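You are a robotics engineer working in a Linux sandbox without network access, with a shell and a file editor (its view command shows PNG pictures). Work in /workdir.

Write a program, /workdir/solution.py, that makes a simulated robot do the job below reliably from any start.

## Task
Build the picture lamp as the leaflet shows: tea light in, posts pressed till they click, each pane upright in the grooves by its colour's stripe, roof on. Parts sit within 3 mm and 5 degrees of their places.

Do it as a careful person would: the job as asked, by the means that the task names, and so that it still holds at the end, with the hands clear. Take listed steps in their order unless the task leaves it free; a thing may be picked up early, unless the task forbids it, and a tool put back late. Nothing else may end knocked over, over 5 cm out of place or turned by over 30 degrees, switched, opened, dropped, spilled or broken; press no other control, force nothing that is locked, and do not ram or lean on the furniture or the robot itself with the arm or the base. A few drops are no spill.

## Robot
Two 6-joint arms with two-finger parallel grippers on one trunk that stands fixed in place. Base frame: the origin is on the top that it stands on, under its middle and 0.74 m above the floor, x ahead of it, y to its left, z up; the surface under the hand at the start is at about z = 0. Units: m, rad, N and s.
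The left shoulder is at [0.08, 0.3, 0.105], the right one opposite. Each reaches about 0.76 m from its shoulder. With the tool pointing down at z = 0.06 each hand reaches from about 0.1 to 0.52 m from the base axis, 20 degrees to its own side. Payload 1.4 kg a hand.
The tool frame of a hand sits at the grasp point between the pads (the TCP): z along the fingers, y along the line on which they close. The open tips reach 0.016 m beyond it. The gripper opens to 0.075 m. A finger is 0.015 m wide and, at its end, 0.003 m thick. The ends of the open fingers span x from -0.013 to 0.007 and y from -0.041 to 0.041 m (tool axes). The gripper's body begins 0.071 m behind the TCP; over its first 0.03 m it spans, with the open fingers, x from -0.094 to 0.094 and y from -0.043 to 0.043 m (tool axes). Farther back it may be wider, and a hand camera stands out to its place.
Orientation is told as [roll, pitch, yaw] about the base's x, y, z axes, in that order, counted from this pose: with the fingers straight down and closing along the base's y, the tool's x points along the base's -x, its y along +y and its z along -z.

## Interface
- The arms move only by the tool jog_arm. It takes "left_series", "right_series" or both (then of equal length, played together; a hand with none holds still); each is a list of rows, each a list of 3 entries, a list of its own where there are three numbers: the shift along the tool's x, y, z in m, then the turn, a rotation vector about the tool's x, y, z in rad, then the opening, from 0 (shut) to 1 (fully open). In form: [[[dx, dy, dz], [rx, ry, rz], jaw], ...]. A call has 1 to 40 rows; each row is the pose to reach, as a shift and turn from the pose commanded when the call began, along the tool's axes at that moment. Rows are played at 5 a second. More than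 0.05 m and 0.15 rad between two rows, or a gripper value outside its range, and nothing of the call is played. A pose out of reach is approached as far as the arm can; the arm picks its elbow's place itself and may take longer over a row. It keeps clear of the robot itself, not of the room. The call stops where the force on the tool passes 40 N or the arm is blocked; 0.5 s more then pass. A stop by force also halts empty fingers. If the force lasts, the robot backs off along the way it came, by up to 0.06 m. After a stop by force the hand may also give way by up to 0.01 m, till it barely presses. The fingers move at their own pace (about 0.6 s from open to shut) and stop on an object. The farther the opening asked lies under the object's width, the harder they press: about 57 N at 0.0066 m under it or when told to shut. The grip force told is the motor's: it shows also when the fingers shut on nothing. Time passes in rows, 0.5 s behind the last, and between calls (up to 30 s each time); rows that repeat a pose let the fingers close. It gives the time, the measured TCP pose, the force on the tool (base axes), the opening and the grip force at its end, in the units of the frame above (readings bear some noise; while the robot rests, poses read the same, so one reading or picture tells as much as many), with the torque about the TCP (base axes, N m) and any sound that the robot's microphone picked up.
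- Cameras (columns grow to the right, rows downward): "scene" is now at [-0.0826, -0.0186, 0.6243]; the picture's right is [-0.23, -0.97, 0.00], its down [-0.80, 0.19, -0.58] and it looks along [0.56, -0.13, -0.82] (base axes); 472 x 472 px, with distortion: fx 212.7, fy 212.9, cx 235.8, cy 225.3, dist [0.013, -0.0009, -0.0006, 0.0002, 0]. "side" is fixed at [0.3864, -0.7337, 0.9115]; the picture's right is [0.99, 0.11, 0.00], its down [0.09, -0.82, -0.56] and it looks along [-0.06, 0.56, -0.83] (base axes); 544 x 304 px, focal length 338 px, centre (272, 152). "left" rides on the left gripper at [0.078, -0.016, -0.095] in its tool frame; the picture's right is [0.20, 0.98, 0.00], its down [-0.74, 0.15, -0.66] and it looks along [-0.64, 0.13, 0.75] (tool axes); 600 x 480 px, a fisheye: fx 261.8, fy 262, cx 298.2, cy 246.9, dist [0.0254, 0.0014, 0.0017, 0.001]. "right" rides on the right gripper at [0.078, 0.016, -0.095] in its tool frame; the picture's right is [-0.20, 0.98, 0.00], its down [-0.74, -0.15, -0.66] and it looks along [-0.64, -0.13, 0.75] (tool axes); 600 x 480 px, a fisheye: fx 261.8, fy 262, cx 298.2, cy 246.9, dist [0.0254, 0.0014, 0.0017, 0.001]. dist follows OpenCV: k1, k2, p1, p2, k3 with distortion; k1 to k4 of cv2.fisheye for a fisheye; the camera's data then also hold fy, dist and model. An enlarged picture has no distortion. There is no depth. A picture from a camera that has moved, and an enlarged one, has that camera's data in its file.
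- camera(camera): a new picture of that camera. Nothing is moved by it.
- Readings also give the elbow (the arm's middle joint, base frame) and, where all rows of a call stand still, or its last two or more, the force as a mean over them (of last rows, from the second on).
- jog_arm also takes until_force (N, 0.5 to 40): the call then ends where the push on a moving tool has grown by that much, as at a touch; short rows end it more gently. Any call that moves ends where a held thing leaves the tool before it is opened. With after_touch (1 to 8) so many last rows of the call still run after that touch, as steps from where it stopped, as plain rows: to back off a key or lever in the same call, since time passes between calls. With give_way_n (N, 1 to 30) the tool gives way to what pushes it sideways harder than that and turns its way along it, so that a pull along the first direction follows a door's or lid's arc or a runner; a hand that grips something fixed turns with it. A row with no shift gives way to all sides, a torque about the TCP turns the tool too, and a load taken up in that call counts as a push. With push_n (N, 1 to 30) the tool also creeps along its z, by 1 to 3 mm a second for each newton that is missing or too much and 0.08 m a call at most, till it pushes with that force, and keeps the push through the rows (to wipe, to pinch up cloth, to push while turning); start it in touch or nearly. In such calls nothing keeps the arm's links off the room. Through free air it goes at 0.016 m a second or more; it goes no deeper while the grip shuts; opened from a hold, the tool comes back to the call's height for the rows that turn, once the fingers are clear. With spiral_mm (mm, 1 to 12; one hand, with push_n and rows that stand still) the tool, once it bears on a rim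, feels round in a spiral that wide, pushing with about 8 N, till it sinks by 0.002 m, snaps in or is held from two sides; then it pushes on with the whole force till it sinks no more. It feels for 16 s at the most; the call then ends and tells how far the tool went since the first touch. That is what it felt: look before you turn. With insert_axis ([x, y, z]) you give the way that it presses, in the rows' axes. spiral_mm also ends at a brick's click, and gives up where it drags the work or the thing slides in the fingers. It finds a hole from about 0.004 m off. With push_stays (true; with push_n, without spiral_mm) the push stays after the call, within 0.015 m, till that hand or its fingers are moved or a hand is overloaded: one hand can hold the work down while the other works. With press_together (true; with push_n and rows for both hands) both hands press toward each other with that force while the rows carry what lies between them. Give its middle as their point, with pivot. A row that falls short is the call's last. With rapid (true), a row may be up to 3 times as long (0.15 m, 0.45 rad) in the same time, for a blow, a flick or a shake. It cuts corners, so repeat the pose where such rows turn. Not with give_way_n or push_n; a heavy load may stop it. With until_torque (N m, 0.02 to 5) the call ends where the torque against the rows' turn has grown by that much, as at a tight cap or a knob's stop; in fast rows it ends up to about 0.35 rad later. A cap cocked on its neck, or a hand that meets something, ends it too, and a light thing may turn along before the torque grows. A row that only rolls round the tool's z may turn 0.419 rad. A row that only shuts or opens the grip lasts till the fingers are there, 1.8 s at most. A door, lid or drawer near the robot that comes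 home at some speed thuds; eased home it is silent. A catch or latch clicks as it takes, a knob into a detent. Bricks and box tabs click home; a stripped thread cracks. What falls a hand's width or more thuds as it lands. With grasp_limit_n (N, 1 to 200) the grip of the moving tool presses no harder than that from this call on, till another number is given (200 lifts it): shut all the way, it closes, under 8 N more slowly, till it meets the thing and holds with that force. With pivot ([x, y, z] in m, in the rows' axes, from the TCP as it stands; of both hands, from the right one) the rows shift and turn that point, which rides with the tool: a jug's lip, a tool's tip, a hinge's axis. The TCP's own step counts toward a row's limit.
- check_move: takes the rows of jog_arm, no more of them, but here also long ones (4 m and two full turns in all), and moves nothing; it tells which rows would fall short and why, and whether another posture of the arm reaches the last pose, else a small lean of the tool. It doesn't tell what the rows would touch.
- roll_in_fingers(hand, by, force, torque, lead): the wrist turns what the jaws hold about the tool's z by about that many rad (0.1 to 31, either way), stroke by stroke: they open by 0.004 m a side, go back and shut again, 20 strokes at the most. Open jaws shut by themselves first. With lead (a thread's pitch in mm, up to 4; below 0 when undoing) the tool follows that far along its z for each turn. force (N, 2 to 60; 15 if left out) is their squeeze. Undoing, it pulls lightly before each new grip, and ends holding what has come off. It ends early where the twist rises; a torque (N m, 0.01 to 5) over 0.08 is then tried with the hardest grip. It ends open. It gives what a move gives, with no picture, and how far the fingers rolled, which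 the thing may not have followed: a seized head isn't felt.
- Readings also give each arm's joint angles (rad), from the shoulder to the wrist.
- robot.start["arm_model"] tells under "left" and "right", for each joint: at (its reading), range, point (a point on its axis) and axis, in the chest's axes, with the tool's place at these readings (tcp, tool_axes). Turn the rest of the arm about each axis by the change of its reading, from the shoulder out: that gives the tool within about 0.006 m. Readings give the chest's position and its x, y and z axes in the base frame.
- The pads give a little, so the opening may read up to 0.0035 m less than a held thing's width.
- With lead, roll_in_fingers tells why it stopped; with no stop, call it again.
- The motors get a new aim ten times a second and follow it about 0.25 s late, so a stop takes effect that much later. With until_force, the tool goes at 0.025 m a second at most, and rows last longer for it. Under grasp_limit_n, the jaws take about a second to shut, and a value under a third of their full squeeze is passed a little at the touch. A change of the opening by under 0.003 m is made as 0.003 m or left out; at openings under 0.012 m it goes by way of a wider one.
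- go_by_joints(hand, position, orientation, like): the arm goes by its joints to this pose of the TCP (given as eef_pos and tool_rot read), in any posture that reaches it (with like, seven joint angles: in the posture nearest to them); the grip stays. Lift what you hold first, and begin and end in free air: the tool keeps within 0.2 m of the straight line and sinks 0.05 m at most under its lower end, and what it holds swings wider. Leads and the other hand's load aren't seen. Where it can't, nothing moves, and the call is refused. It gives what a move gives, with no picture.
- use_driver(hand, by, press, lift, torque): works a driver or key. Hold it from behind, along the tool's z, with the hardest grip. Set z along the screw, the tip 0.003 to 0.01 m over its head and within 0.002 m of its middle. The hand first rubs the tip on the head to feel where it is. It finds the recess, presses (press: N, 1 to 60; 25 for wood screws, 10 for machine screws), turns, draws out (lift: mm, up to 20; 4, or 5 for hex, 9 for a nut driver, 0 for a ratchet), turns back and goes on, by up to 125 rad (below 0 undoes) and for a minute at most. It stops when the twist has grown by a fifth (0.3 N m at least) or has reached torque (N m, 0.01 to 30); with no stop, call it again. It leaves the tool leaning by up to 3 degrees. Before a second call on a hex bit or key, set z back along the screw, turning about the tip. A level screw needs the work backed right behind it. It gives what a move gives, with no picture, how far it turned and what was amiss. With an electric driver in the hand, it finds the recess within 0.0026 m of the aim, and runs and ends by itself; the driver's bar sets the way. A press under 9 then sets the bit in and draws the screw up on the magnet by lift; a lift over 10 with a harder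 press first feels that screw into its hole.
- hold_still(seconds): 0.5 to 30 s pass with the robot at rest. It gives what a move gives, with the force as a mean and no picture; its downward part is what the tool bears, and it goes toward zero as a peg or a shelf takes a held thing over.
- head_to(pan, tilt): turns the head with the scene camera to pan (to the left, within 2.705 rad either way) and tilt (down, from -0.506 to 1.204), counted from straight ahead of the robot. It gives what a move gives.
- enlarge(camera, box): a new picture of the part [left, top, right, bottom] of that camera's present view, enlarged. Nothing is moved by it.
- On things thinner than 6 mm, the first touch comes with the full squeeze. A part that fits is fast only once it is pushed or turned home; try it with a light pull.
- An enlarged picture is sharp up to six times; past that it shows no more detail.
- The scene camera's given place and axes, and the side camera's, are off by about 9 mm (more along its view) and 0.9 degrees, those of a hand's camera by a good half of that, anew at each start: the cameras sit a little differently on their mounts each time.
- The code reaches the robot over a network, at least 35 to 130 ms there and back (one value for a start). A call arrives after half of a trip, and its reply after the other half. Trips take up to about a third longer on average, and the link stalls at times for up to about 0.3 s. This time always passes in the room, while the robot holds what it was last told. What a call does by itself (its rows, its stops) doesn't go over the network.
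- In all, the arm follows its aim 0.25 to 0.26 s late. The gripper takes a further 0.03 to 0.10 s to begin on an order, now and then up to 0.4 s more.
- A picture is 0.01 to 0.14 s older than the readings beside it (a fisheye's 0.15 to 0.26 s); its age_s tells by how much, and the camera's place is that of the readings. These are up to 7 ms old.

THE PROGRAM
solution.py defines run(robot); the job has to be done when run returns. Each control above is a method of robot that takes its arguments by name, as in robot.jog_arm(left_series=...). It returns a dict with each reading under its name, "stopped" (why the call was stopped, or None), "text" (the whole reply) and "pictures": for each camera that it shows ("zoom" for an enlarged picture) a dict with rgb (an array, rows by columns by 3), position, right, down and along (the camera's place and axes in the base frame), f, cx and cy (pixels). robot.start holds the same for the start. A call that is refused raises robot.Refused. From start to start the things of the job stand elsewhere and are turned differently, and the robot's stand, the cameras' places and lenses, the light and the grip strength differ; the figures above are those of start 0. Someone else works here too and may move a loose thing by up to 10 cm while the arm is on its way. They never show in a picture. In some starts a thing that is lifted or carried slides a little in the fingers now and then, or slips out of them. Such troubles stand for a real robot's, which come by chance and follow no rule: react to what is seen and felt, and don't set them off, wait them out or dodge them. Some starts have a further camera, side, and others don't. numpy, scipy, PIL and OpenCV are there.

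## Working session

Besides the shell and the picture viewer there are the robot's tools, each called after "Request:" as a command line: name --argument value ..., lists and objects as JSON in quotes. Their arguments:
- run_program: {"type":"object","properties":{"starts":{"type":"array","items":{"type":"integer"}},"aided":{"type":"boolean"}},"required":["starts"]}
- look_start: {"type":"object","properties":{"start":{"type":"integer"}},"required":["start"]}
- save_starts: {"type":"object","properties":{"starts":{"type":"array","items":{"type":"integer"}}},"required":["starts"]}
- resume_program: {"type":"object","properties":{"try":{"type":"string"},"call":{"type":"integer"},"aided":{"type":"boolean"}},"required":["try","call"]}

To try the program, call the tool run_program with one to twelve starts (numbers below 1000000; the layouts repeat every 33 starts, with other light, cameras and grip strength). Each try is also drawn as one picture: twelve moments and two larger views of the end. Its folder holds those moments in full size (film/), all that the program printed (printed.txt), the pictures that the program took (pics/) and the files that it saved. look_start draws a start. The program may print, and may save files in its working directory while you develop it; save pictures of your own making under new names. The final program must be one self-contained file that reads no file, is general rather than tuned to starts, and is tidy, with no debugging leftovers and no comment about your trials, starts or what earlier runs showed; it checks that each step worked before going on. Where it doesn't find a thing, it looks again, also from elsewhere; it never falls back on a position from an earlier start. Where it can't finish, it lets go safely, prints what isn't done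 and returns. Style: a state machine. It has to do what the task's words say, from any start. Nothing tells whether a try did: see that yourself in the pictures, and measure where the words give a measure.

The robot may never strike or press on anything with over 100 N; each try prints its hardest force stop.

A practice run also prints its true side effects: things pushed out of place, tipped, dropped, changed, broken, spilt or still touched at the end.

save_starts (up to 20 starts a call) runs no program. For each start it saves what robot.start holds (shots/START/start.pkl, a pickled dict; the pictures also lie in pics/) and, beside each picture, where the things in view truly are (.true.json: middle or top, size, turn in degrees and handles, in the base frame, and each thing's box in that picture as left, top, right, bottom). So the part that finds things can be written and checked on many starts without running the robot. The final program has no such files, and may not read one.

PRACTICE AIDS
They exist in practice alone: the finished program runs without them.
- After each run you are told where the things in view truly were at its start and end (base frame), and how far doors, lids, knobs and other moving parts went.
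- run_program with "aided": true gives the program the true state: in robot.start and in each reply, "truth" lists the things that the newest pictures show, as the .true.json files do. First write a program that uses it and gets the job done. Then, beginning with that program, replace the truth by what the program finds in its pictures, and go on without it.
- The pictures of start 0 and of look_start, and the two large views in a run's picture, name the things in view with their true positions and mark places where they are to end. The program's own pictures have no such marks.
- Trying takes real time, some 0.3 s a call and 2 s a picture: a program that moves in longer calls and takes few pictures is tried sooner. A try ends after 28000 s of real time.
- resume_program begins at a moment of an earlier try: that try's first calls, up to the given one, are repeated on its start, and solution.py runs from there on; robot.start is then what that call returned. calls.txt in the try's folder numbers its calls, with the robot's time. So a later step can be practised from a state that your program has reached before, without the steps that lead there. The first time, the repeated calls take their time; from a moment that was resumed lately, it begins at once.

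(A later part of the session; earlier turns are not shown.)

Request:
run_program --starts '[288,289,290,291,292,293,294,295,296,297,298,319]'

```text
start 288: the program ran to its end; ended at 572 s after 552 calls; force stops 0; side effects: none; picture: runs/056_start288/film.png
truly, at the start (base frame, m): picture lamp base middle [0.319, 0.211, 0.013], turned -175.0 degrees; electric tea light middle [0.141, 0.092, 0.018], turned -80.0 degrees; red picture pane middle [0.416, -0.007, 0.054], turned -71.0 degrees; blue picture pane middle [0.339, -0.034, 0.054], turned -71.0 degrees; green picture pane middle [0.458, 0.007, 0.054], turned -71.0 degrees; yellow picture pane middle [0.379, -0.02, 0.054], turned -71.0 degrees; picture lamp roof middle [0.361, 0.441, 0.028], turned 8.0 degrees; corner post middle [0.16, 0.62, 0.06], turned -105.0 degrees; corner post middle [0.148, 0.576, 0.06], turned -105.0 degrees; corner post middle [0.137, 0.532, 0.06], turned -105.0 degrees; corner post middle [0.125, 0.489, 0.06], turned -105.0 degrees; picture lamp leaflet middle [0.571, 0.303, 0.133], turned -91.0 degrees; snake plant middle [0.624, -0.346, 0.25], turned -69.0 degrees; pane holder middle [0.397, -0.014, 0.012], turned -71.0 degrees; post holder middle [0.143, 0.554, 0.015], turned -105.0 degrees
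truly, at the end (base frame, m): picture lamp base middle [0.319, 0.211, 0.013], turned -175.0 degrees; electric tea light middle [0.319, 0.212, 0.037], turned -28.0 degrees; red picture pane middle [0.315, 0.259, 0.068], turned 5.0 degrees; blue picture pane middle [0.271, 0.207, 0.068], turned -86.0 degrees; green picture pane middle [0.323, 0.163, 0.068], turned 5.0 degrees; yellow picture pane middle [0.367, 0.215, 0.068], turned -86.0 degrees; picture lamp roof middle [0.319, 0.211, 0.138], turned 5.0 degrees; corner post middle [0.267, 0.255, 0.064], turned -175.0 degrees; corner post middle [0.371, 0.167, 0.064], turned -175.0 degrees; corner post middle [0.275, 0.159, 0.064], turned -175.0 degrees; corner post middle [0.363, 0.263, 0.064], turned -175.0 degrees; picture lamp leaflet middle [0.571, 0.303, 0.133], turned -91.0 degrees
The lamp is built.

start 289: the program ran to its end; ended at 751 s after 645 calls; force stops 0; side effects: none; picture: runs/056_start289/film.png
truly, at the start (base frame, m): picture lamp base middle [0.458, -0.074, 0.013], turned -153.0 degrees; electric tea light middle [0.31, -0.16, 0.018], turned -57.0 degrees; red picture pane middle [0.289, -0.38, 0.054], turned -66.0 degrees; blue picture pane middle [0.214, -0.412, 0.054], turned -66.0 degrees; green picture pane middle [0.33, -0.362, 0.054], turned -66.0 degrees; yellow picture pane middle [0.253, -0.395, 0.054], turned -66.0 degrees; picture lamp roof middle [0.384, 0.19, 0.028], turned 26.0 degrees; corner post middle [0.217, 0.217, 0.06], turned -93.0 degrees; corner post middle [0.214, 0.172, 0.06], turned -93.0 degrees; corner post middle [0.212, 0.127, 0.06], turned -93.0 degrees; corner post middle [0.21, 0.082, 0.06], turned -93.0 degrees; pane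 holder middle [0.271, -0.387, 0.012], turned -66.0 degrees; post holder middle [0.213, 0.15, 0.015], turned -93.0 degrees; mug middle [0.704, 0.562, 0.048], turned 53.0 degrees
truly, at the end (base frame, m): picture lamp base middle [0.454, -0.079, 0.013], turned -174.0 degrees; electric tea light middle [0.455, -0.08, 0.037], turned -82.0 degrees; red picture pane middle [0.45, -0.031, 0.068], turned 6.0 degrees; blue picture pane middle [0.406, -0.083, 0.068], turned 96.0 degrees; green picture pane middle [0.459, -0.127, 0.068], turned 6.0 degrees; yellow picture pane middle [0.502, -0.074, 0.068], turned 95.0 degrees; picture lamp roof middle [0.455, -0.078, 0.138], turned 6.0 degrees; corner post middle [0.412, -0.132, 0.064], turned -174.0 degrees; corner post middle [0.497, -0.026, 0.064], turned -174.0 degrees; corner post middle [0.507, -0.122, 0.064], turned -174.0 degrees; corner post middle [0.402, -0.036, 0.064], turned -174.0 degrees
The lamp is built.

start 290: the program ran to its end; ended at 672 s after 584 calls; force stops 0; side effects: none; picture: runs/056_start290/film.png
truly, at the start (base frame, m): picture lamp base middle [0.197, 0.075, 0.013], turned 97.0 degrees; electric tea light middle [0.136, -0.048, 0.018], turned -45.0 degrees; red picture pane middle [0.382, -0.155, 0.054], turned -63.0 degrees; blue picture pane middle [0.309, -0.192, 0.054], turned -63.0 degrees; green picture pane middle [0.422, -0.135, 0.054], turned -63.0 degrees; yellow picture pane middle [0.347, -0.173, 0.054], turned -63.0 degrees; picture lamp roof middle [0.489, 0.113, 0.028], turned -19.0 degrees; corner post middle [0.346, 0.3, 0.06], turned -96.0 degrees; corner post middle [0.341, 0.255, 0.06], turned -96.0 degrees; corner post middle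 [0.336, 0.211, 0.06], turned -96.0 degrees; corner post middle [0.331, 0.166, 0.06], turned -96.0 degrees; post holder middle [0.339, 0.233, 0.015], turned -96.0 degrees; pane holder middle [0.364, -0.164, 0.012], turned -63.0 degrees; picture lamp leaflet middle [0.703, 0.087, 0.133], turned -89.0 degrees; snake plant middle [0.705, -0.578, 0.25], turned -71.0 degrees
truly, at the end (base frame, m): picture lamp base middle [0.198, 0.071, 0.013], turned 117.0 degrees; electric tea light middle [0.197, 0.07, 0.037], turned -2.0 degrees; red picture pane middle [0.241, 0.092, 0.068], turned 116.0 degrees; blue picture pane middle [0.176, 0.113, 0.068], turned 27.0 degrees; green picture pane middle [0.154, 0.049, 0.068], turned 117.0 degrees; yellow picture pane middle [0.22, 0.028, 0.068], turned 27.0 degrees; picture lamp roof middle [0.197, 0.07, 0.138], turned -63.0 degrees; corner post middle [0.219, 0.135, 0.064], turned -152.0 degrees; corner post middle [0.262, 0.05, 0.064], turned -153.0 degrees; corner post middle [0.177, 0.006, 0.064], turned -153.0 degrees; corner post middle [0.133, 0.092, 0.064], turned -153.0 degrees; pane holder middle [0.364, -0.164, 0.012], turned -63.0 degrees; post holder middle [0.339, 0.233, 0.015], turned -96.0 degrees
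The lamp is built.

start 291: the program ran to its end; ended at 639 s after 568 calls; force stops 0; side effects: none; picture: runs/056_start291/film.png
truly, at the start (base frame, m): picture lamp base middle [0.22, -0.077, 0.013], turned -112.0 degrees; electric tea light middle [0.151, -0.213, 0.018], turned 125.0 degrees; red picture pane middle [0.379, -0.341, 0.054], turned -76.0 degrees; blue picture pane middle [0.3, -0.36, 0.054], turned -76.0 degrees; green picture pane middle [0.423, -0.33, 0.054], turned -76.0 degrees; yellow picture pane middle [0.341, -0.35, 0.054], turned -76.0 degrees; picture lamp roof middle [0.439, -0.067, 0.028], turned 21.0 degrees; corner post middle [0.343, 0.219, 0.06], turned -130.0 degrees; corner post middle [0.314, 0.185, 0.06], turned -130.0 degrees; corner post middle [0.285, 0.15, 0.06], turned -130.0 degrees; corner post middle [0.256, 0.116, 0.06], turned -130.0 degrees; pane holder middle [0.36, -0.345, 0.012], turned -76.0 degrees; post holder middle [0.3, 0.167, 0.015], turned -130.0 degrees; picture lamp leaflet middle [0.682, -0.101, 0.133], turned -98.0 degrees; mug middle [0.754, 0.446, 0.048], turned 44.0 degrees
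truly, at the end (base frame, m): picture lamp base middle [0.218, -0.081, 0.013], turned -90.0 degrees; electric tea light middle [0.217, -0.08, 0.037], turned -153.0 degrees; red picture pane middle [0.17, -0.081, 0.068], turned 90.0 degrees; blue picture pane middle [0.219, -0.129, 0.068], turned 0.0 degrees; green picture pane middle [0.266, -0.081, 0.068], turned 90.0 degrees; yellow picture pane middle [0.218, -0.033, 0.068], turned 0.0 degrees; picture lamp roof middle [0.218, -0.081, 0.138], turned 90.0 degrees; corner post middle [0.17, -0.129, 0.064], turned -179.0 degrees; corner post middle [0.266, -0.129, 0.064], turned -90.0 degrees; corner post middle [0.17, -0.033, 0.064], turned -90.0 degrees; corner post middle [0.266, -0.033, 0.064], turned -90.0 degrees; pane holder middle [0.36, -0.345, 0.012], turned -76.0 degrees
The lamp is built.

start 292: the program ran to its end; ended at 687 s after 596 calls; force stops 0; side effects: none; picture: runs/056_start292/film.png
truly, at the start (base frame, m): picture lamp base middle [0.294, 0.266, 0.013], turned 81.0 degrees; electric tea light middle [0.158, 0.266, 0.018], turned -4.0 degrees; red picture pane middle [0.204, -0.028, 0.054], turned -116.0 degrees; blue picture pane middle [0.131, 0.008, 0.054], turned -116.0 degrees; green picture pane middle [0.244, -0.048, 0.054], turned -116.0 degrees; yellow picture pane middle [0.169, -0.011, 0.054], turned -116.0 degrees; picture lamp roof middle [0.38, 0.516, 0.028], turned -134.0 degrees; corner post middle [0.215, 0.546, 0.06], turned -84.0 degrees; corner post middle [0.22, 0.502, 0.06], turned -84.0 degrees; corner post middle [0.225, 0.457, 0.06], turned -84.0 degrees; corner post middle [0.23, 0.412, 0.06], turned -84.0 degrees; picture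 lamp leaflet middle [0.604, 0.239, 0.133], turned -94.0 degrees; snake plant middle [0.55, -0.378, 0.25], turned -74.0 degrees; post holder middle [0.223, 0.479, 0.015], turned -84.0 degrees; pane holder middle [0.186, -0.019, 0.012], turned -116.0 degrees
truly, at the end (base frame, m): picture lamp base middle [0.287, 0.264, 0.013], turned 60.0 degrees; electric tea light middle [0.286, 0.263, 0.037], turned -50.0 degrees; red picture pane middle [0.328, 0.239, 0.068], turned 60.0 degrees; blue picture pane middle [0.311, 0.305, 0.068], turned -30.0 degrees; green picture pane middle [0.246, 0.288, 0.068], turned 60.0 degrees; yellow picture pane middle [0.263, 0.222, 0.068], turned -30.0 degrees; picture lamp roof middle [0.287, 0.264, 0.138], turned 150.0 degrees; corner post middle [0.222, 0.246, 0.064], turned 150.0 degrees; corner post middle [0.27, 0.329, 0.064], turned -120.0 degrees; corner post middle [0.305, 0.198, 0.064], turned -121.0 degrees; corner post middle [0.353, 0.281, 0.064], turned -121.0 degrees; snake plant middle [0.55, -0.378, 0.25], turned -74.0 degrees; picture lamp leaflet middle [0.604, 0.239, 0.133], turned -94.0 degrees
The lamp is built.

start 293: the program ran to its end; ended at 644 s after 634 calls; force stops 0; side effects: none; picture: runs/056_start293/film.png
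truly, at the start (base frame, m): picture lamp base middle [0.411, -0.137, 0.013], turned 66.0 degrees; electric tea light middle [0.236, -0.06, 0.018], turned 50.0 degrees; red picture pane middle [0.273, -0.33, 0.054], turned -96.0 degrees; blue picture pane middle [0.192, -0.321, 0.054], turned -96.0 degrees; green picture pane middle [0.317, -0.335, 0.054], turned -96.0 degrees; yellow picture pane middle [0.234, -0.326, 0.054], turned -96.0 degrees; picture lamp roof middle [0.339, 0.095, 0.028], turned -116.0 degrees; corner post middle [0.168, 0.137, 0.06], turned -99.0 degrees; corner post middle [0.161, 0.092, 0.06], turned -99.0 degrees; corner post middle [0.154, 0.048, 0.06], turned -99.0 degrees; corner post middle [0.148, 0.003, 0.06], turned -99.0 degrees; pane holder middle [0.253, -0.328, 0.012], turned -96.0 degrees; picture lamp leaflet middle [0.642, -0.067, 0.133], turned -95.0 degrees; post holder middle [0.158, 0.07, 0.015], turned -99.0 degrees; mug middle [0.731, 0.492, 0.048], turned 47.0 degrees
truly, at the end (base frame, m): picture lamp base middle [0.411, -0.137, 0.013], turned 66.0 degrees; electric tea light middle [0.411, -0.138, 0.037], turned 30.0 degrees; red picture pane middle [0.456, -0.157, 0.068], turned 66.0 degrees; blue picture pane middle [0.432, -0.094, 0.068], turned -25.0 degrees; green picture pane middle [0.367, -0.118, 0.068], turned 66.0 degrees; yellow picture pane middle [0.392, -0.181, 0.068], turned -24.0 degrees; picture lamp roof middle [0.412, -0.137, 0.138], turned 156.0 degrees; corner post middle [0.475, -0.113, 0.064], turned -114.0 degrees; corner post middle [0.387, -0.074, 0.064], turned -115.0 degrees; corner post middle [0.435, -0.201, 0.064], turned 156.0 degrees; corner post middle [0.348, -0.161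, 0.064], turned -115.0 degrees; pane holder middle [0.253, -0.327, 0.012], turned -96.0 degrees
The lamp is built.

start 294: the program ran to its end; ended at 661 s after 565 calls; force stops 0; side effects: none; picture: runs/056_start294/film.png
truly, at the start (base frame, m): picture lamp base middle [0.366, -0.257, 0.013], turned 33.0 degrees; electric tea light middle [0.153, -0.263, 0.018], turned 157.0 degrees; red picture pane middle [0.326, -0.513, 0.054], turned -94.0 degrees; blue picture pane middle [0.245, -0.508, 0.054], turned -94.0 degrees; green picture pane middle [0.371, -0.516, 0.054], turned -94.0 degrees; yellow picture pane middle [0.287, -0.511, 0.054], turned -94.0 degrees; picture lamp roof middle [0.491, 0.03, 0.028], turned 72.0 degrees; corner post middle [0.211, 0.088, 0.06], turned -54.0 degrees; corner post middle [0.237, 0.052, 0.06], turned -54.0 degrees; corner post middle [0.264, 0.015, 0.06], turned -54.0 degrees; corner post middle [0.29, -0.021, 0.06], turned -54.0 degrees; pane holder middle [0.307, -0.512, 0.012], turned -94.0 degrees; post holder middle [0.25, 0.033, 0.015], turned -54.0 degrees; mug middle [0.706, 0.402, 0.048], turned 54.0 degrees
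truly, at the end (base frame, m): picture lamp base middle [0.363, -0.261, 0.013], turned 54.0 degrees; electric tea light middle [0.362, -0.261, 0.037], turned -159.0 degrees; red picture pane middle [0.401, -0.29, 0.068], turned 53.0 degrees; blue picture pane middle [0.392, -0.222, 0.068], turned -36.0 degrees; green picture pane middle [0.324, -0.232, 0.068], turned 54.0 degrees; yellow picture pane middle [0.334, -0.299, 0.068], turned -36.0 degrees; picture lamp roof middle [0.364, -0.261, 0.138], turned 54.0 degrees; corner post middle [0.296, -0.271, 0.064], turned -36.0 degrees; corner post middle [0.373, -0.328, 0.064], turned -37.0 degrees; corner post middle [0.353, -0.194, 0.064], turned -36.0 degrees; corner post middle [0.43, -0.251, 0.064], turned -36.0 degrees
DEV c21 the right arm fell short: out of reach
The lamp is built.

start 295: the program ran to its end; ended at 565 s after 526 calls; force stops 0; side effects: none; picture: runs/056_start295/film.png
truly, at the start (base frame, m): picture lamp base middle [0.437, -0.217, 0.013], turned 37.0 degrees; electric tea light middle [0.144, -0.216, 0.018], turned -71.0 degrees; red picture pane middle [0.389, -0.439, 0.054], turned -98.0 degrees; blue picture pane middle [0.308, -0.428, 0.054], turned -98.0 degrees; green picture pane middle [0.433, -0.444, 0.054], turned -98.0 degrees; yellow picture pane middle [0.35, -0.433, 0.054], turned -98.0 degrees; picture lamp roof middle [0.447, 0.022, 0.028], turned -151.0 degrees; corner post middle [0.143, 0.051, 0.06], turned -53.0 degrees; corner post middle [0.17, 0.015, 0.06], turned -53.0 degrees; corner post middle [0.198, -0.021, 0.06], turned -53.0 degrees; corner post middle [0.225, -0.056, 0.06], turned -53.0 degrees; pane holder middle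 [0.369, -0.436, 0.012], turned -98.0 degrees; mug middle [0.691, 0.482, 0.048], turned 53.0 degrees; post holder middle [0.184, -0.003, 0.015], turned -53.0 degrees
truly, at the end (base frame, m): picture lamp base middle [0.437, -0.217, 0.013], turned 37.0 degrees; electric tea light middle [0.436, -0.216, 0.037], turned -72.0 degrees; red picture pane middle [0.465, -0.255, 0.068], turned 37.0 degrees; blue picture pane middle [0.475, -0.188, 0.068], turned -53.0 degrees; green picture pane middle [0.408, -0.178, 0.068], turned 37.0 degrees; yellow picture pane middle [0.399, -0.246, 0.068], turned -54.0 degrees; picture lamp roof middle [0.437, -0.217, 0.138], turned -143.0 degrees; corner post middle [0.369, -0.207, 0.064], turned -54.0 degrees; corner post middle [0.427, -0.284, 0.064], turned -54.0 degrees; corner post middle [0.447, -0.15, 0.064], turned -53.0 degrees; corner post middle [0.504, -0.227, 0.064], turned -53.0 degrees; pane holder middle [0.369, -0.436, 0.012], turned -98.0 degrees
The lamp is built.

start 296: the program ran to its end; ended at 578 s after 584 calls; force stops 0; side effects: none; picture: runs/056_start296/film.png
truly, at the start (base frame, m): picture lamp base middle [0.394, -0.021, 0.013], turned 16.0 degrees; electric tea light middle [0.195, 0.147, 0.018], turned 71.0 degrees; red picture pane middle [0.179, -0.105, 0.054], turned -100.0 degrees; blue picture pane middle [0.099, -0.091, 0.054], turned -100.0 degrees; green picture pane middle [0.223, -0.112, 0.054], turned -100.0 degrees; yellow picture pane middle [0.14, -0.098, 0.054], turned -100.0 degrees; picture lamp roof middle [0.522, 0.141, 0.028], turned -116.0 degrees; corner post middle [0.482, 0.362, 0.06], turned -135.0 degrees; corner post middle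 [0.45, 0.33, 0.06], turned -135.0 degrees; corner post middle [0.418, 0.299, 0.06], turned -135.0 degrees; corner post middle [0.386, 0.267, 0.06], turned -135.0 degrees; post holder middle [0.434, 0.314, 0.015], turned -135.0 degrees; picture lamp leaflet middle [0.522, -0.224, 0.133], turned -136.0 degrees; pane holder middle [0.16, -0.102, 0.012], turned -100.0 degrees; snake plant middle [0.126, -0.618, 0.25], turned -117.0 degrees
truly, at the end (base frame, m): picture lamp base middle [0.394, -0.021, 0.013], turned 16.0 degrees; electric tea light middle [0.394, -0.02, 0.037], turned 70.0 degrees; red picture pane middle [0.407, -0.067, 0.068], turned -165.0 degrees; blue picture pane middle [0.441, -0.008, 0.068], turned -75.0 degrees; green picture pane middle [0.382, 0.026, 0.068], turned 15.0 degrees; yellow picture pane middle [0.349, -0.034, 0.068], turned -75.0 degrees; picture lamp roof middle [0.395, -0.021, 0.138], turned -165.0 degrees; corner post middle [0.361, -0.08, 0.064], turned 106.0 degrees; corner post middle [0.454, -0.055, 0.064], turned 106.0 degrees; corner post middle [0.335, 0.012, 0.064], turned 106.0 degrees; corner post middle [0.428, 0.038, 0.064], turned -164.0 degrees; picture lamp leaflet middle [0.522, -0.224, 0.133], turned -136.0 degrees; post holder middle [0.434, 0.314, 0.015], turned -135.0 degrees
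The lamp is built.

start 297: the program ran to its end; ended at 699 s after 630 calls; force stops 0; side effects: none; picture: runs/056_start297/film.png
truly, at the start (base frame, m): picture lamp base middle [0.309, -0.168, 0.013], turned -65.0 degrees; electric tea light middle [0.244, -0.367, 0.018], turned 19.0 degrees; red picture pane middle [0.505, -0.401, 0.054], turned -81.0 degrees; blue picture pane middle [0.425, -0.414, 0.054], turned -81.0 degrees; green picture pane middle [0.549, -0.394, 0.054], turned -81.0 degrees; yellow picture pane middle [0.466, -0.407, 0.054], turned -81.0 degrees; picture lamp roof middle [0.277, 0.114, 0.028], turned -81.0 degrees; corner post middle [0.115, 0.044, 0.06], turned -52.0 degrees; corner post middle [0.142, 0.008, 0.06], turned -52.0 degrees; corner post middle [0.17, -0.027, 0.06], turned -52.0 degrees; corner post middle [0.197, -0.063, 0.06], turned -52.0 degrees; mug middle [0.22, 0.548, 0.048], turned 93.0 degrees; pane holder middle [0.486, -0.404, 0.012], turned -81.0 degrees; post holder middle [0.156, -0.01, 0.015], turned -52.0 degrees; picture lamp leaflet middle [0.64, -0.06, 0.133], turned -44.0 degrees
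truly, at the end (base frame, m): picture lamp base middle [0.309, -0.173, 0.013], turned -86.0 degrees; electric tea light middle [0.309, -0.174, 0.037], turned 56.0 degrees; red picture pane middle [0.26, -0.177, 0.068], turned 94.0 degrees; blue picture pane middle [0.312, -0.221, 0.068], turned 4.0 degrees; green picture pane middle [0.357, -0.17, 0.068], turned 94.0 degrees; yellow picture pane middle [0.305, -0.126, 0.068], turned 4.0 degrees; picture lamp roof middle [0.309, -0.174, 0.138], turned -175.0 degrees; corner post middle [0.264, -0.225, 0.064], turned -174.0 degrees; corner post middle [0.257, -0.129, 0.064], turned -86.0 degrees; corner post middle [0.36, -0.218, 0.064], turned -84.0 degrees; corner post middle [0.353, -0.122, 0.064], turned -83.0 degrees
The lamp is built.

start 298: the program ran to its end; ended at 642 s after 593 calls; force stops 0; side effects: none; picture: runs/056_start298/film.png
truly, at the start (base frame, m): picture lamp base middle [0.358, 0.041, 0.013], turned 138.0 degrees; electric tea light middle [0.097, 0.115, 0.018], turned 156.0 degrees; red picture pane middle [0.238, -0.123, 0.054], turned -145.0 degrees; blue picture pane middle [0.192, -0.056, 0.054], turned -145.0 degrees; green picture pane middle [0.264, -0.16, 0.054], turned -145.0 degrees; yellow picture pane middle [0.216, -0.091, 0.054], turned -145.0 degrees; picture lamp roof middle [0.505, 0.203, 0.028], turned -172.0 degrees; corner post middle [0.382, 0.416, 0.06], turned -108.0 degrees; corner post middle [0.368, 0.373, 0.06], turned -108.0 degrees; corner post middle [0.354, 0.331, 0.06], turned -108.0 degrees; corner post middle [0.341, 0.288, 0.06], turned -108.0 degrees; post holder middle [0.361, 0.352, 0.015], turned -108.0 degrees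; pane holder middle [0.227, -0.107, 0.012], turned -145.0 degrees; picture lamp leaflet middle [0.558, -0.173, 0.133], turned -133.0 degrees; snake plant middle [0.176, -0.595, 0.25], turned -112.0 degrees
truly, at the end (base frame, m): picture lamp base middle [0.358, 0.041, 0.013], turned 138.0 degrees; electric tea light middle [0.358, 0.041, 0.037], turned 114.0 degrees; red picture pane middle [0.39, 0.076, 0.068], turned -42.0 degrees; blue picture pane middle [0.322, 0.073, 0.068], turned -132.0 degrees; green picture pane middle [0.326, 0.005, 0.068], turned -41.0 degrees; yellow picture pane middle [0.394, 0.009, 0.068], turned -131.0 degrees; picture lamp roof middle [0.357, 0.04, 0.138], turned 138.0 degrees; corner post middle [0.29, 0.036, 0.064], turned -131.0 degrees; corner post middle [0.354, 0.108, 0.064], turned -131.0 degrees; corner post middle [0.362, -0.027, 0.064], turned -131.0 degrees; corner post middle [0.426, 0.045, 0.064], turned -132.0 degrees; post holder middle [0.361, 0.352, 0.015], turned -107.0 degrees; picture lamp leaflet middle [0.558, -0.173, 0.133], turned -133.0 degrees
The lamp is built.

start 319: the program ran to its end; ended at 225 s after 86 calls; force stops 0; side effects: none; picture: runs/056_start319/film.png
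truly, at the start (base frame, m): picture lamp base middle [0.472, -0.022, 0.013], turned 2.0 degrees; electric tea light middle [0.172, -0.019, 0.018], turned -116.0 degrees; red picture pane middle [0.425, -0.265, 0.054], turned -120.0 degrees; blue picture pane middle [0.355, -0.225, 0.054], turned -120.0 degrees; green picture pane middle [0.464, -0.287, 0.054], turned -120.0 degrees; yellow picture pane middle [0.391, -0.246, 0.054], turned -120.0 degrees; picture lamp roof middle [0.431, 0.323, 0.028], turned 42.0 degrees; corner post middle [0.253, 0.289, 0.06], turned -118.0 degrees; corner post middle [0.232, 0.249, 0.06], turned -118.0 degrees; corner post middle [0.211, 0.21, 0.06], turned -118.0 degrees; corner post middle [0.189, 0.17, 0.06], turned -118.0 degrees; pane holder middle [0.408, -0.255, 0.012], turned -120.0 degrees; post holder middle [0.221, 0.23, 0.015], turned -118.0 degrees; picture lamp leaflet middle [0.695, 0.094, 0.133], turned -79.0 degrees
truly, at the end (base frame, m): picture lamp base middle [0.472, -0.022, 0.013], turned 2.0 degrees; electric tea light middle [0.172, -0.019, 0.018], turned -116.0 degrees; red picture pane middle [0.425, -0.265, 0.054], turned -120.0 degrees; blue picture pane middle [0.355, -0.225, 0.054], turned -120.0 degrees; green picture pane middle [0.464, -0.287, 0.054], turned -120.0 degrees; yellow picture pane middle [0.391, -0.246, 0.054], turned -120.0 degrees; picture lamp roof middle [0.431, 0.323, 0.028], turned 42.0 degrees; corner post middle [0.253, 0.289, 0.06], turned -118.0 degrees; corner post middle [0.232, 0.249, 0.06], turned -118.0 degrees; corner post middle [0.211, 0.21, 0.06], turned -118.0 degrees; corner post middle [0.189, 0.17, 0.06], turned -118.0 degrees; pane holder middle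 [0.408, -0.255, 0.012], turned -120.0 degrees
DEV c15 there is no free way for the left arm
DEV c25 there is no free way for the left arm
DEV c35 there is no free way for the left arm
DEV c45 there is no free way for the left arm
DEV c55 there is no free way for the left arm
DEV c65 there is no free way for the left arm
DEV c75 there is no free way for the left arm
DEV c85 there is no free way for the left arm
Not done: tea light, post 1, post 2, post 3, post 4, blue pane, green pane, yellow pane, red pane, roof (there is no free way for the left arm).
```

```bash
cd /workdir && head -c 6000 runs/056_start319/trace.txt; echo; cat runs/056_start319/printed.txt | head -40; ls runs/056_start319 runs/056_start319/cp
```

```text
    0 c000 == prepare
    0 c001    fit 1 sup 0.96/163 [ -0.5   0.5   1.7 |  0.1 -0.1  0.0] sd [0.2 0.4 0.3] match 0.96
    7 c004    fit 2 sup 0.94/157 [ -0.7  -0.5  -0.5 | -0.0  0.1  0.0] sd [0.4 0.6 0.4] match 0.94
   14 c006 == survey
   15 c013 find pic 3 [140. 140.  22.] 0.78 [467.3 -15.9  23.2] 2
   15 c013 find pic 3 [189.6  59.6  29.8] 0.64 [218.2 238.9  23.7] 62
   15 c013 find pic 3 [109.8 159.8  23.9] 0.68 [ 402.2 -250.6   18.7] 60
   15 c013 find pic 3 [132.  132.   55.2] 0.81 [430.6 332.   28.2] -48
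   15 c013 find pic 3 [38. 38. 36.] 0.78 [170.9 -10.7   8.6] -51
   15 c013 find pic 3 [102.   50.4  89.3] 0.63 [433.5 355.7   3. ] 131
   15 c013 == choose
   15 c013 == look_closer
   28 c015    fit 3 sup 0.94/414 [  2.3   0.6  -3.5 | -1.3 -2.5 -1.4] sd [0.1 0.1 0.2] match 0.93
   28 c015    fit 4 sup 0.94/414 [  0.0   0.0  -0.0 | -0.0 -0.0 -0.0] sd [0.1 0.1 0.2] match 0.93
   28 c015    kf left base chi 2.0 off [ 0.  -0.   0.2  2.6  0.2 -1. ] slop [ -0.2   0.2   1.0 |  0.1  0.1  0.0] at [472.9 -23.5] 1.2
   28 c015 !! SETBACK Setback('there is no free way for the left arm')
   28 c015 == recover
   28 c015 == survey
   46 c023 find pic 5 [140. 140.  22.] 1.14 [467.4 -15.9  23.2] 2
   46 c023 find pic 5 [189.6  59.6  29.8] 0.91 [218.6 239.1  22.2] -118
   46 c023 find pic 5 [109.8 159.8  23.9] 0.93 [ 402.6 -250.9   18.4] 60
   46 c023 find pic 5 [132.  132.   55.2] 1.13 [430.6 332.   28.2] 132
   46 c023 find pic 5 [38. 38. 36.] 1.09 [171.  -10.7   8.5] -51
   46 c023 find pic 5 [102.   50.4  89.3] 0.86 [435.9 357.4   0.6] 130
   46 c023 == choose
   46 c023 == look_closer
   56 c025    fit 5 sup 0.95/414 [  0.1   0.0  -0.3 |  0.0  0.0  0.0] sd [0.1 0.1 0.2] match 0.93
   56 c025    fit 6 sup 0.95/414 [  0.0  -0.0  -0.0 | -0.0 -0.0  0.0] sd [0.1 0.1 0.2] match 0.93
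   56 c025    kf left base chi 0.2 off [ 0.  -0.   0.2  2.5  0.2 -1.1] slop [ -0.2   0.2   1.1 |  0.1  0.1  0.0] at [472.9 -23.6] 1.3
   56 c025 !! SETBACK Setback('there is no free way for the left arm')
   56 c025 == recover
   56 c025 == survey
   72 c033 find pic 7 [140. 140.  22.] 1.14 [467.4 -15.9  23.2] 2
   72 c033 find pic 7 [189.6  59.6  29.8] 0.88 [218.8 239.3  21.3] -118
   72 c033 find pic 7 [109.8 159.8  23.9] 0.93 [ 402.6 -250.8   18.4] 60
   72 c033 find pic 7 [132.  132.   55.2] 1.12 [430.7 332.1  28.1] 132
   72 c033 find pic 7 [38. 38. 36.] 1.10 [171.3 -10.7   7.9] -51
   72 c033 find pic 7 [102.   50.4  89.3] 0.87 [435.5 356.2   1.5] 130
   72 c033 == choose
   72 c033 == look_closer
   81 c035    fit 7 sup 0.95/414 [  0.5   0.5  -0.4 |  0.1 -0.0  0.0] sd [0.1 0.1 0.2] match 0.93
   81 c035    fit 8 sup 0.94/414 [ -0.0  -0.0   0.0 |  0.0  0.0  0.0] sd [0.1 0.1 0.2] match 0.93
   81 c035    kf left base chi 2.1 off [-0.  -0.   0.2  2.5  0.2 -1.2] slop [ -0.3   0.0   1.3 |  0.1  0.1  0.0] at [473.  -23.5] 1.4
   81 c035 !! SETBACK Setback('there is no free way for the left arm')
   81 c035 == recover
   81 c035 == survey
   97 c043 find pic 9 [140. 140.  22.] 1.14 [467.4 -15.9  23.3] 2
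   97 c043 find pic 9 [189.6  59.6  29.8] 0.88 [218.3 238.9  23. ] -118
   97 c043 find pic 9 [109.8 159.8  23.9] 0.93 [ 402.6 -250.9   18.4] 60
   97 c043 find pic 9 [132.  132.   55.2] 1.13 [430.7 332.1  28.1] 132
   97 c043 find pic 9 [38. 38. 36.] 1.12 [171.  -10.8   8.5] -48
   97 c043 find pic 9 [102.   50.4  89.3] 0.87 [435.6 357.1   1. ] 130
   97 c043 == choose
   97 c043 == look_closer
  107 c045    fit 9 sup 0.94/414 [ -0.1  -0.5   0.1 | -0.1  0.1  0.0] sd [0.1 0.1 0.2] match 0.94
  107 c045    fit 10 sup 0.94/414 [ -0.0  -0.0   0.0 | -0.0  0.0 -0.0] sd [0.1 0.1 0.2] match 0.94
  107 c045    kf left base chi 0.9 off [-0.  -0.   0.2  2.5  0.1 -1.2] slop [ -0.3   0.2   1.3 |  0.1  0.1  0.0] at [473.  -23.6] 1.4
  107 c045 !! SETBACK Setback('there is no free way for the left arm')
  107 c045 == recover
  107 c045 == survey
  123 c053 find pic 11 [140. 140.  22.] 1.14 [467.4 -15.8  23.3] 2
  123 c053 find pic 11 [189.6  59.6  29.8] 0.91 [218.5 239.   22.4] -118
  123 c053 find pic 11 [109.8 159.8  23.9] 0.94 [ 402.7 -250.9   18.3] 60
  123 c053 find pic 11 [132.  132.   55.2] 1.13 [430.5 332.   28.2] 132
  123 c053 find pic 11 [38. 38. 36.] 1.10 [171.  -10.8   8.5] -9
  123 c053 find pic 11 [102.   50.4  89.3] 0.86 [436.4 356.9   0.6] 130
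  123 c053 == choose
  123 c053 == look_closer
  132 c055    fit 11 sup 0.95/414 [ -0.1   0.3  -0.2 | -0.0  0.0  0.0] sd [0.1 0.1 0.2] match 0.93
  132 c055    fit 12 sup 0.95/414 [ -0.0  -0.0   0.0 | -0.0  0.0  0.0] sd [0.1 0.1 0.2] match 0.93
  132 c055    kf left base chi 0.4 off [-0.  -0.   0.3  2.5  0.1 -1.2] slop [ -0.2   0.1   1.3 |  0.1  0.1  0.0] at [473.  -23.5] 1.4
  132 c055 !! SETBACK Setback('there is no free way for the left arm')
  132 c055 == recover
  132 c055 == survey
  148 c063 find pic 13 [140. 140.  22.] 1.14 [467.4 -15.9  23.2] 2
  148 c063 find pic 13 [189.6  59.6  29.8] 0.90 [218.5 239.   22.3] -118
  148 c063 find pic 13 [109.8 159.8  23.9] 0.93 [ 402.5 -250.8   18.5] 60
  148 c063 find pic 13 [132.  132.   55.2] 1.13 [430.8 332.1  28. ] 132
  148 c063 find pic 13 [38. 38. 36.] 1.11 [171.  -10.8   8.5] -48
  148 c063 find pic 13 [102.   50.4  89.3] 0.85 [435.8 356.4   1.2] 130
  148 c063 == choose
  148 c063 == look_closer
  158 c065    fit 13 sup 0.95/414 [ -0.3  -0.2  -0.1 |  0.0  0.0 -0.0] sd [0.1 0.1 0.2] match 0.93
  158 c065    fit 14 sup 0.95/414 [ -0.0  -0.0   0.0 | -0.0  0.0  0.0] sd [0.1 0.1 0.2] match 0.93
  158 c065    kf left base chi 0.3 off [-0.  -0.   0.2  2.5  0.1 -1.3] slop [ -0.1   0.2   1.3 |  0.1  0.1  0.0] at [472.9 -23.6] 1.4
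  158 c065 !! SETBACK Setback('there is no free way for the left arm')
  158 c065 == recover
  158 c065 == survey
  175 c073 find pic 15 [140. 140.  22.] 1.14 [467.4 -15.8  23.3] 2
  175 c073 find pic 15 [189.6  59.6  29.8] 0.91 [218.1 238.8  24.4] -118
  175 c073 find pic 15 [109.8 159.8  23.9] 0.93 [ 402.7 -250.9   18.3] 60
  175 c073 find pic 15 [132.  132.   55.2] 1.13 [430.7 332.1  28. ] 132
  175 c
DEV c15 there is no free way for the left arm
DEV c25 there is no free way for the left arm
DEV c35 there is no free way for the left arm
DEV c45 there is no free way for the left arm
DEV c55 there is no free way for the left arm
DEV c65 there is no free way for the left arm
DEV c75 there is no free way for the left arm
DEV c85 there is no free way for the left arm
Not done: tea light, post 1, post 2, post 3, post 4, blue pane, green pane, yellow pane, red pane, roof (there is no free way for the left arm).
runs/056_start319:
calls.txt
cp
film
film.png
fits
looks.pkl
pics
printed.txt
raw
solution.py
trace.txt

runs/056_start319/cp:
0000_prepare.pkl
0006_survey.pkl
0013_choose.pkl
0013_look_closer.pkl
0015_recover.pkl
0015_survey.pkl
0023_choose.pkl
0023_look_closer.pkl
0025_recover.pkl
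0025_survey.pkl
0033_choose.pkl
0033_look_closer.pkl
0035_recover.pkl
0035_survey.pkl
0043_choose.pkl
0043_look_closer.pkl
0045_recover.pkl
0045_survey.pkl
0053_choose.pkl
0053_look_closer.pkl
0055_recover.pkl
0055_survey.pkl
0063_choose.pkl
0063_look_closer.pkl
0065_recover.pkl
0065_survey.pkl
0073_choose.pkl
0073_look_closer.pkl
0075_recover.pkl
0075_survey.pkl
0083_choose.pkl
0083_look_closer.pkl
0085_finish.pkl
0085_give_up.pkl
0085_recover.pkl
```

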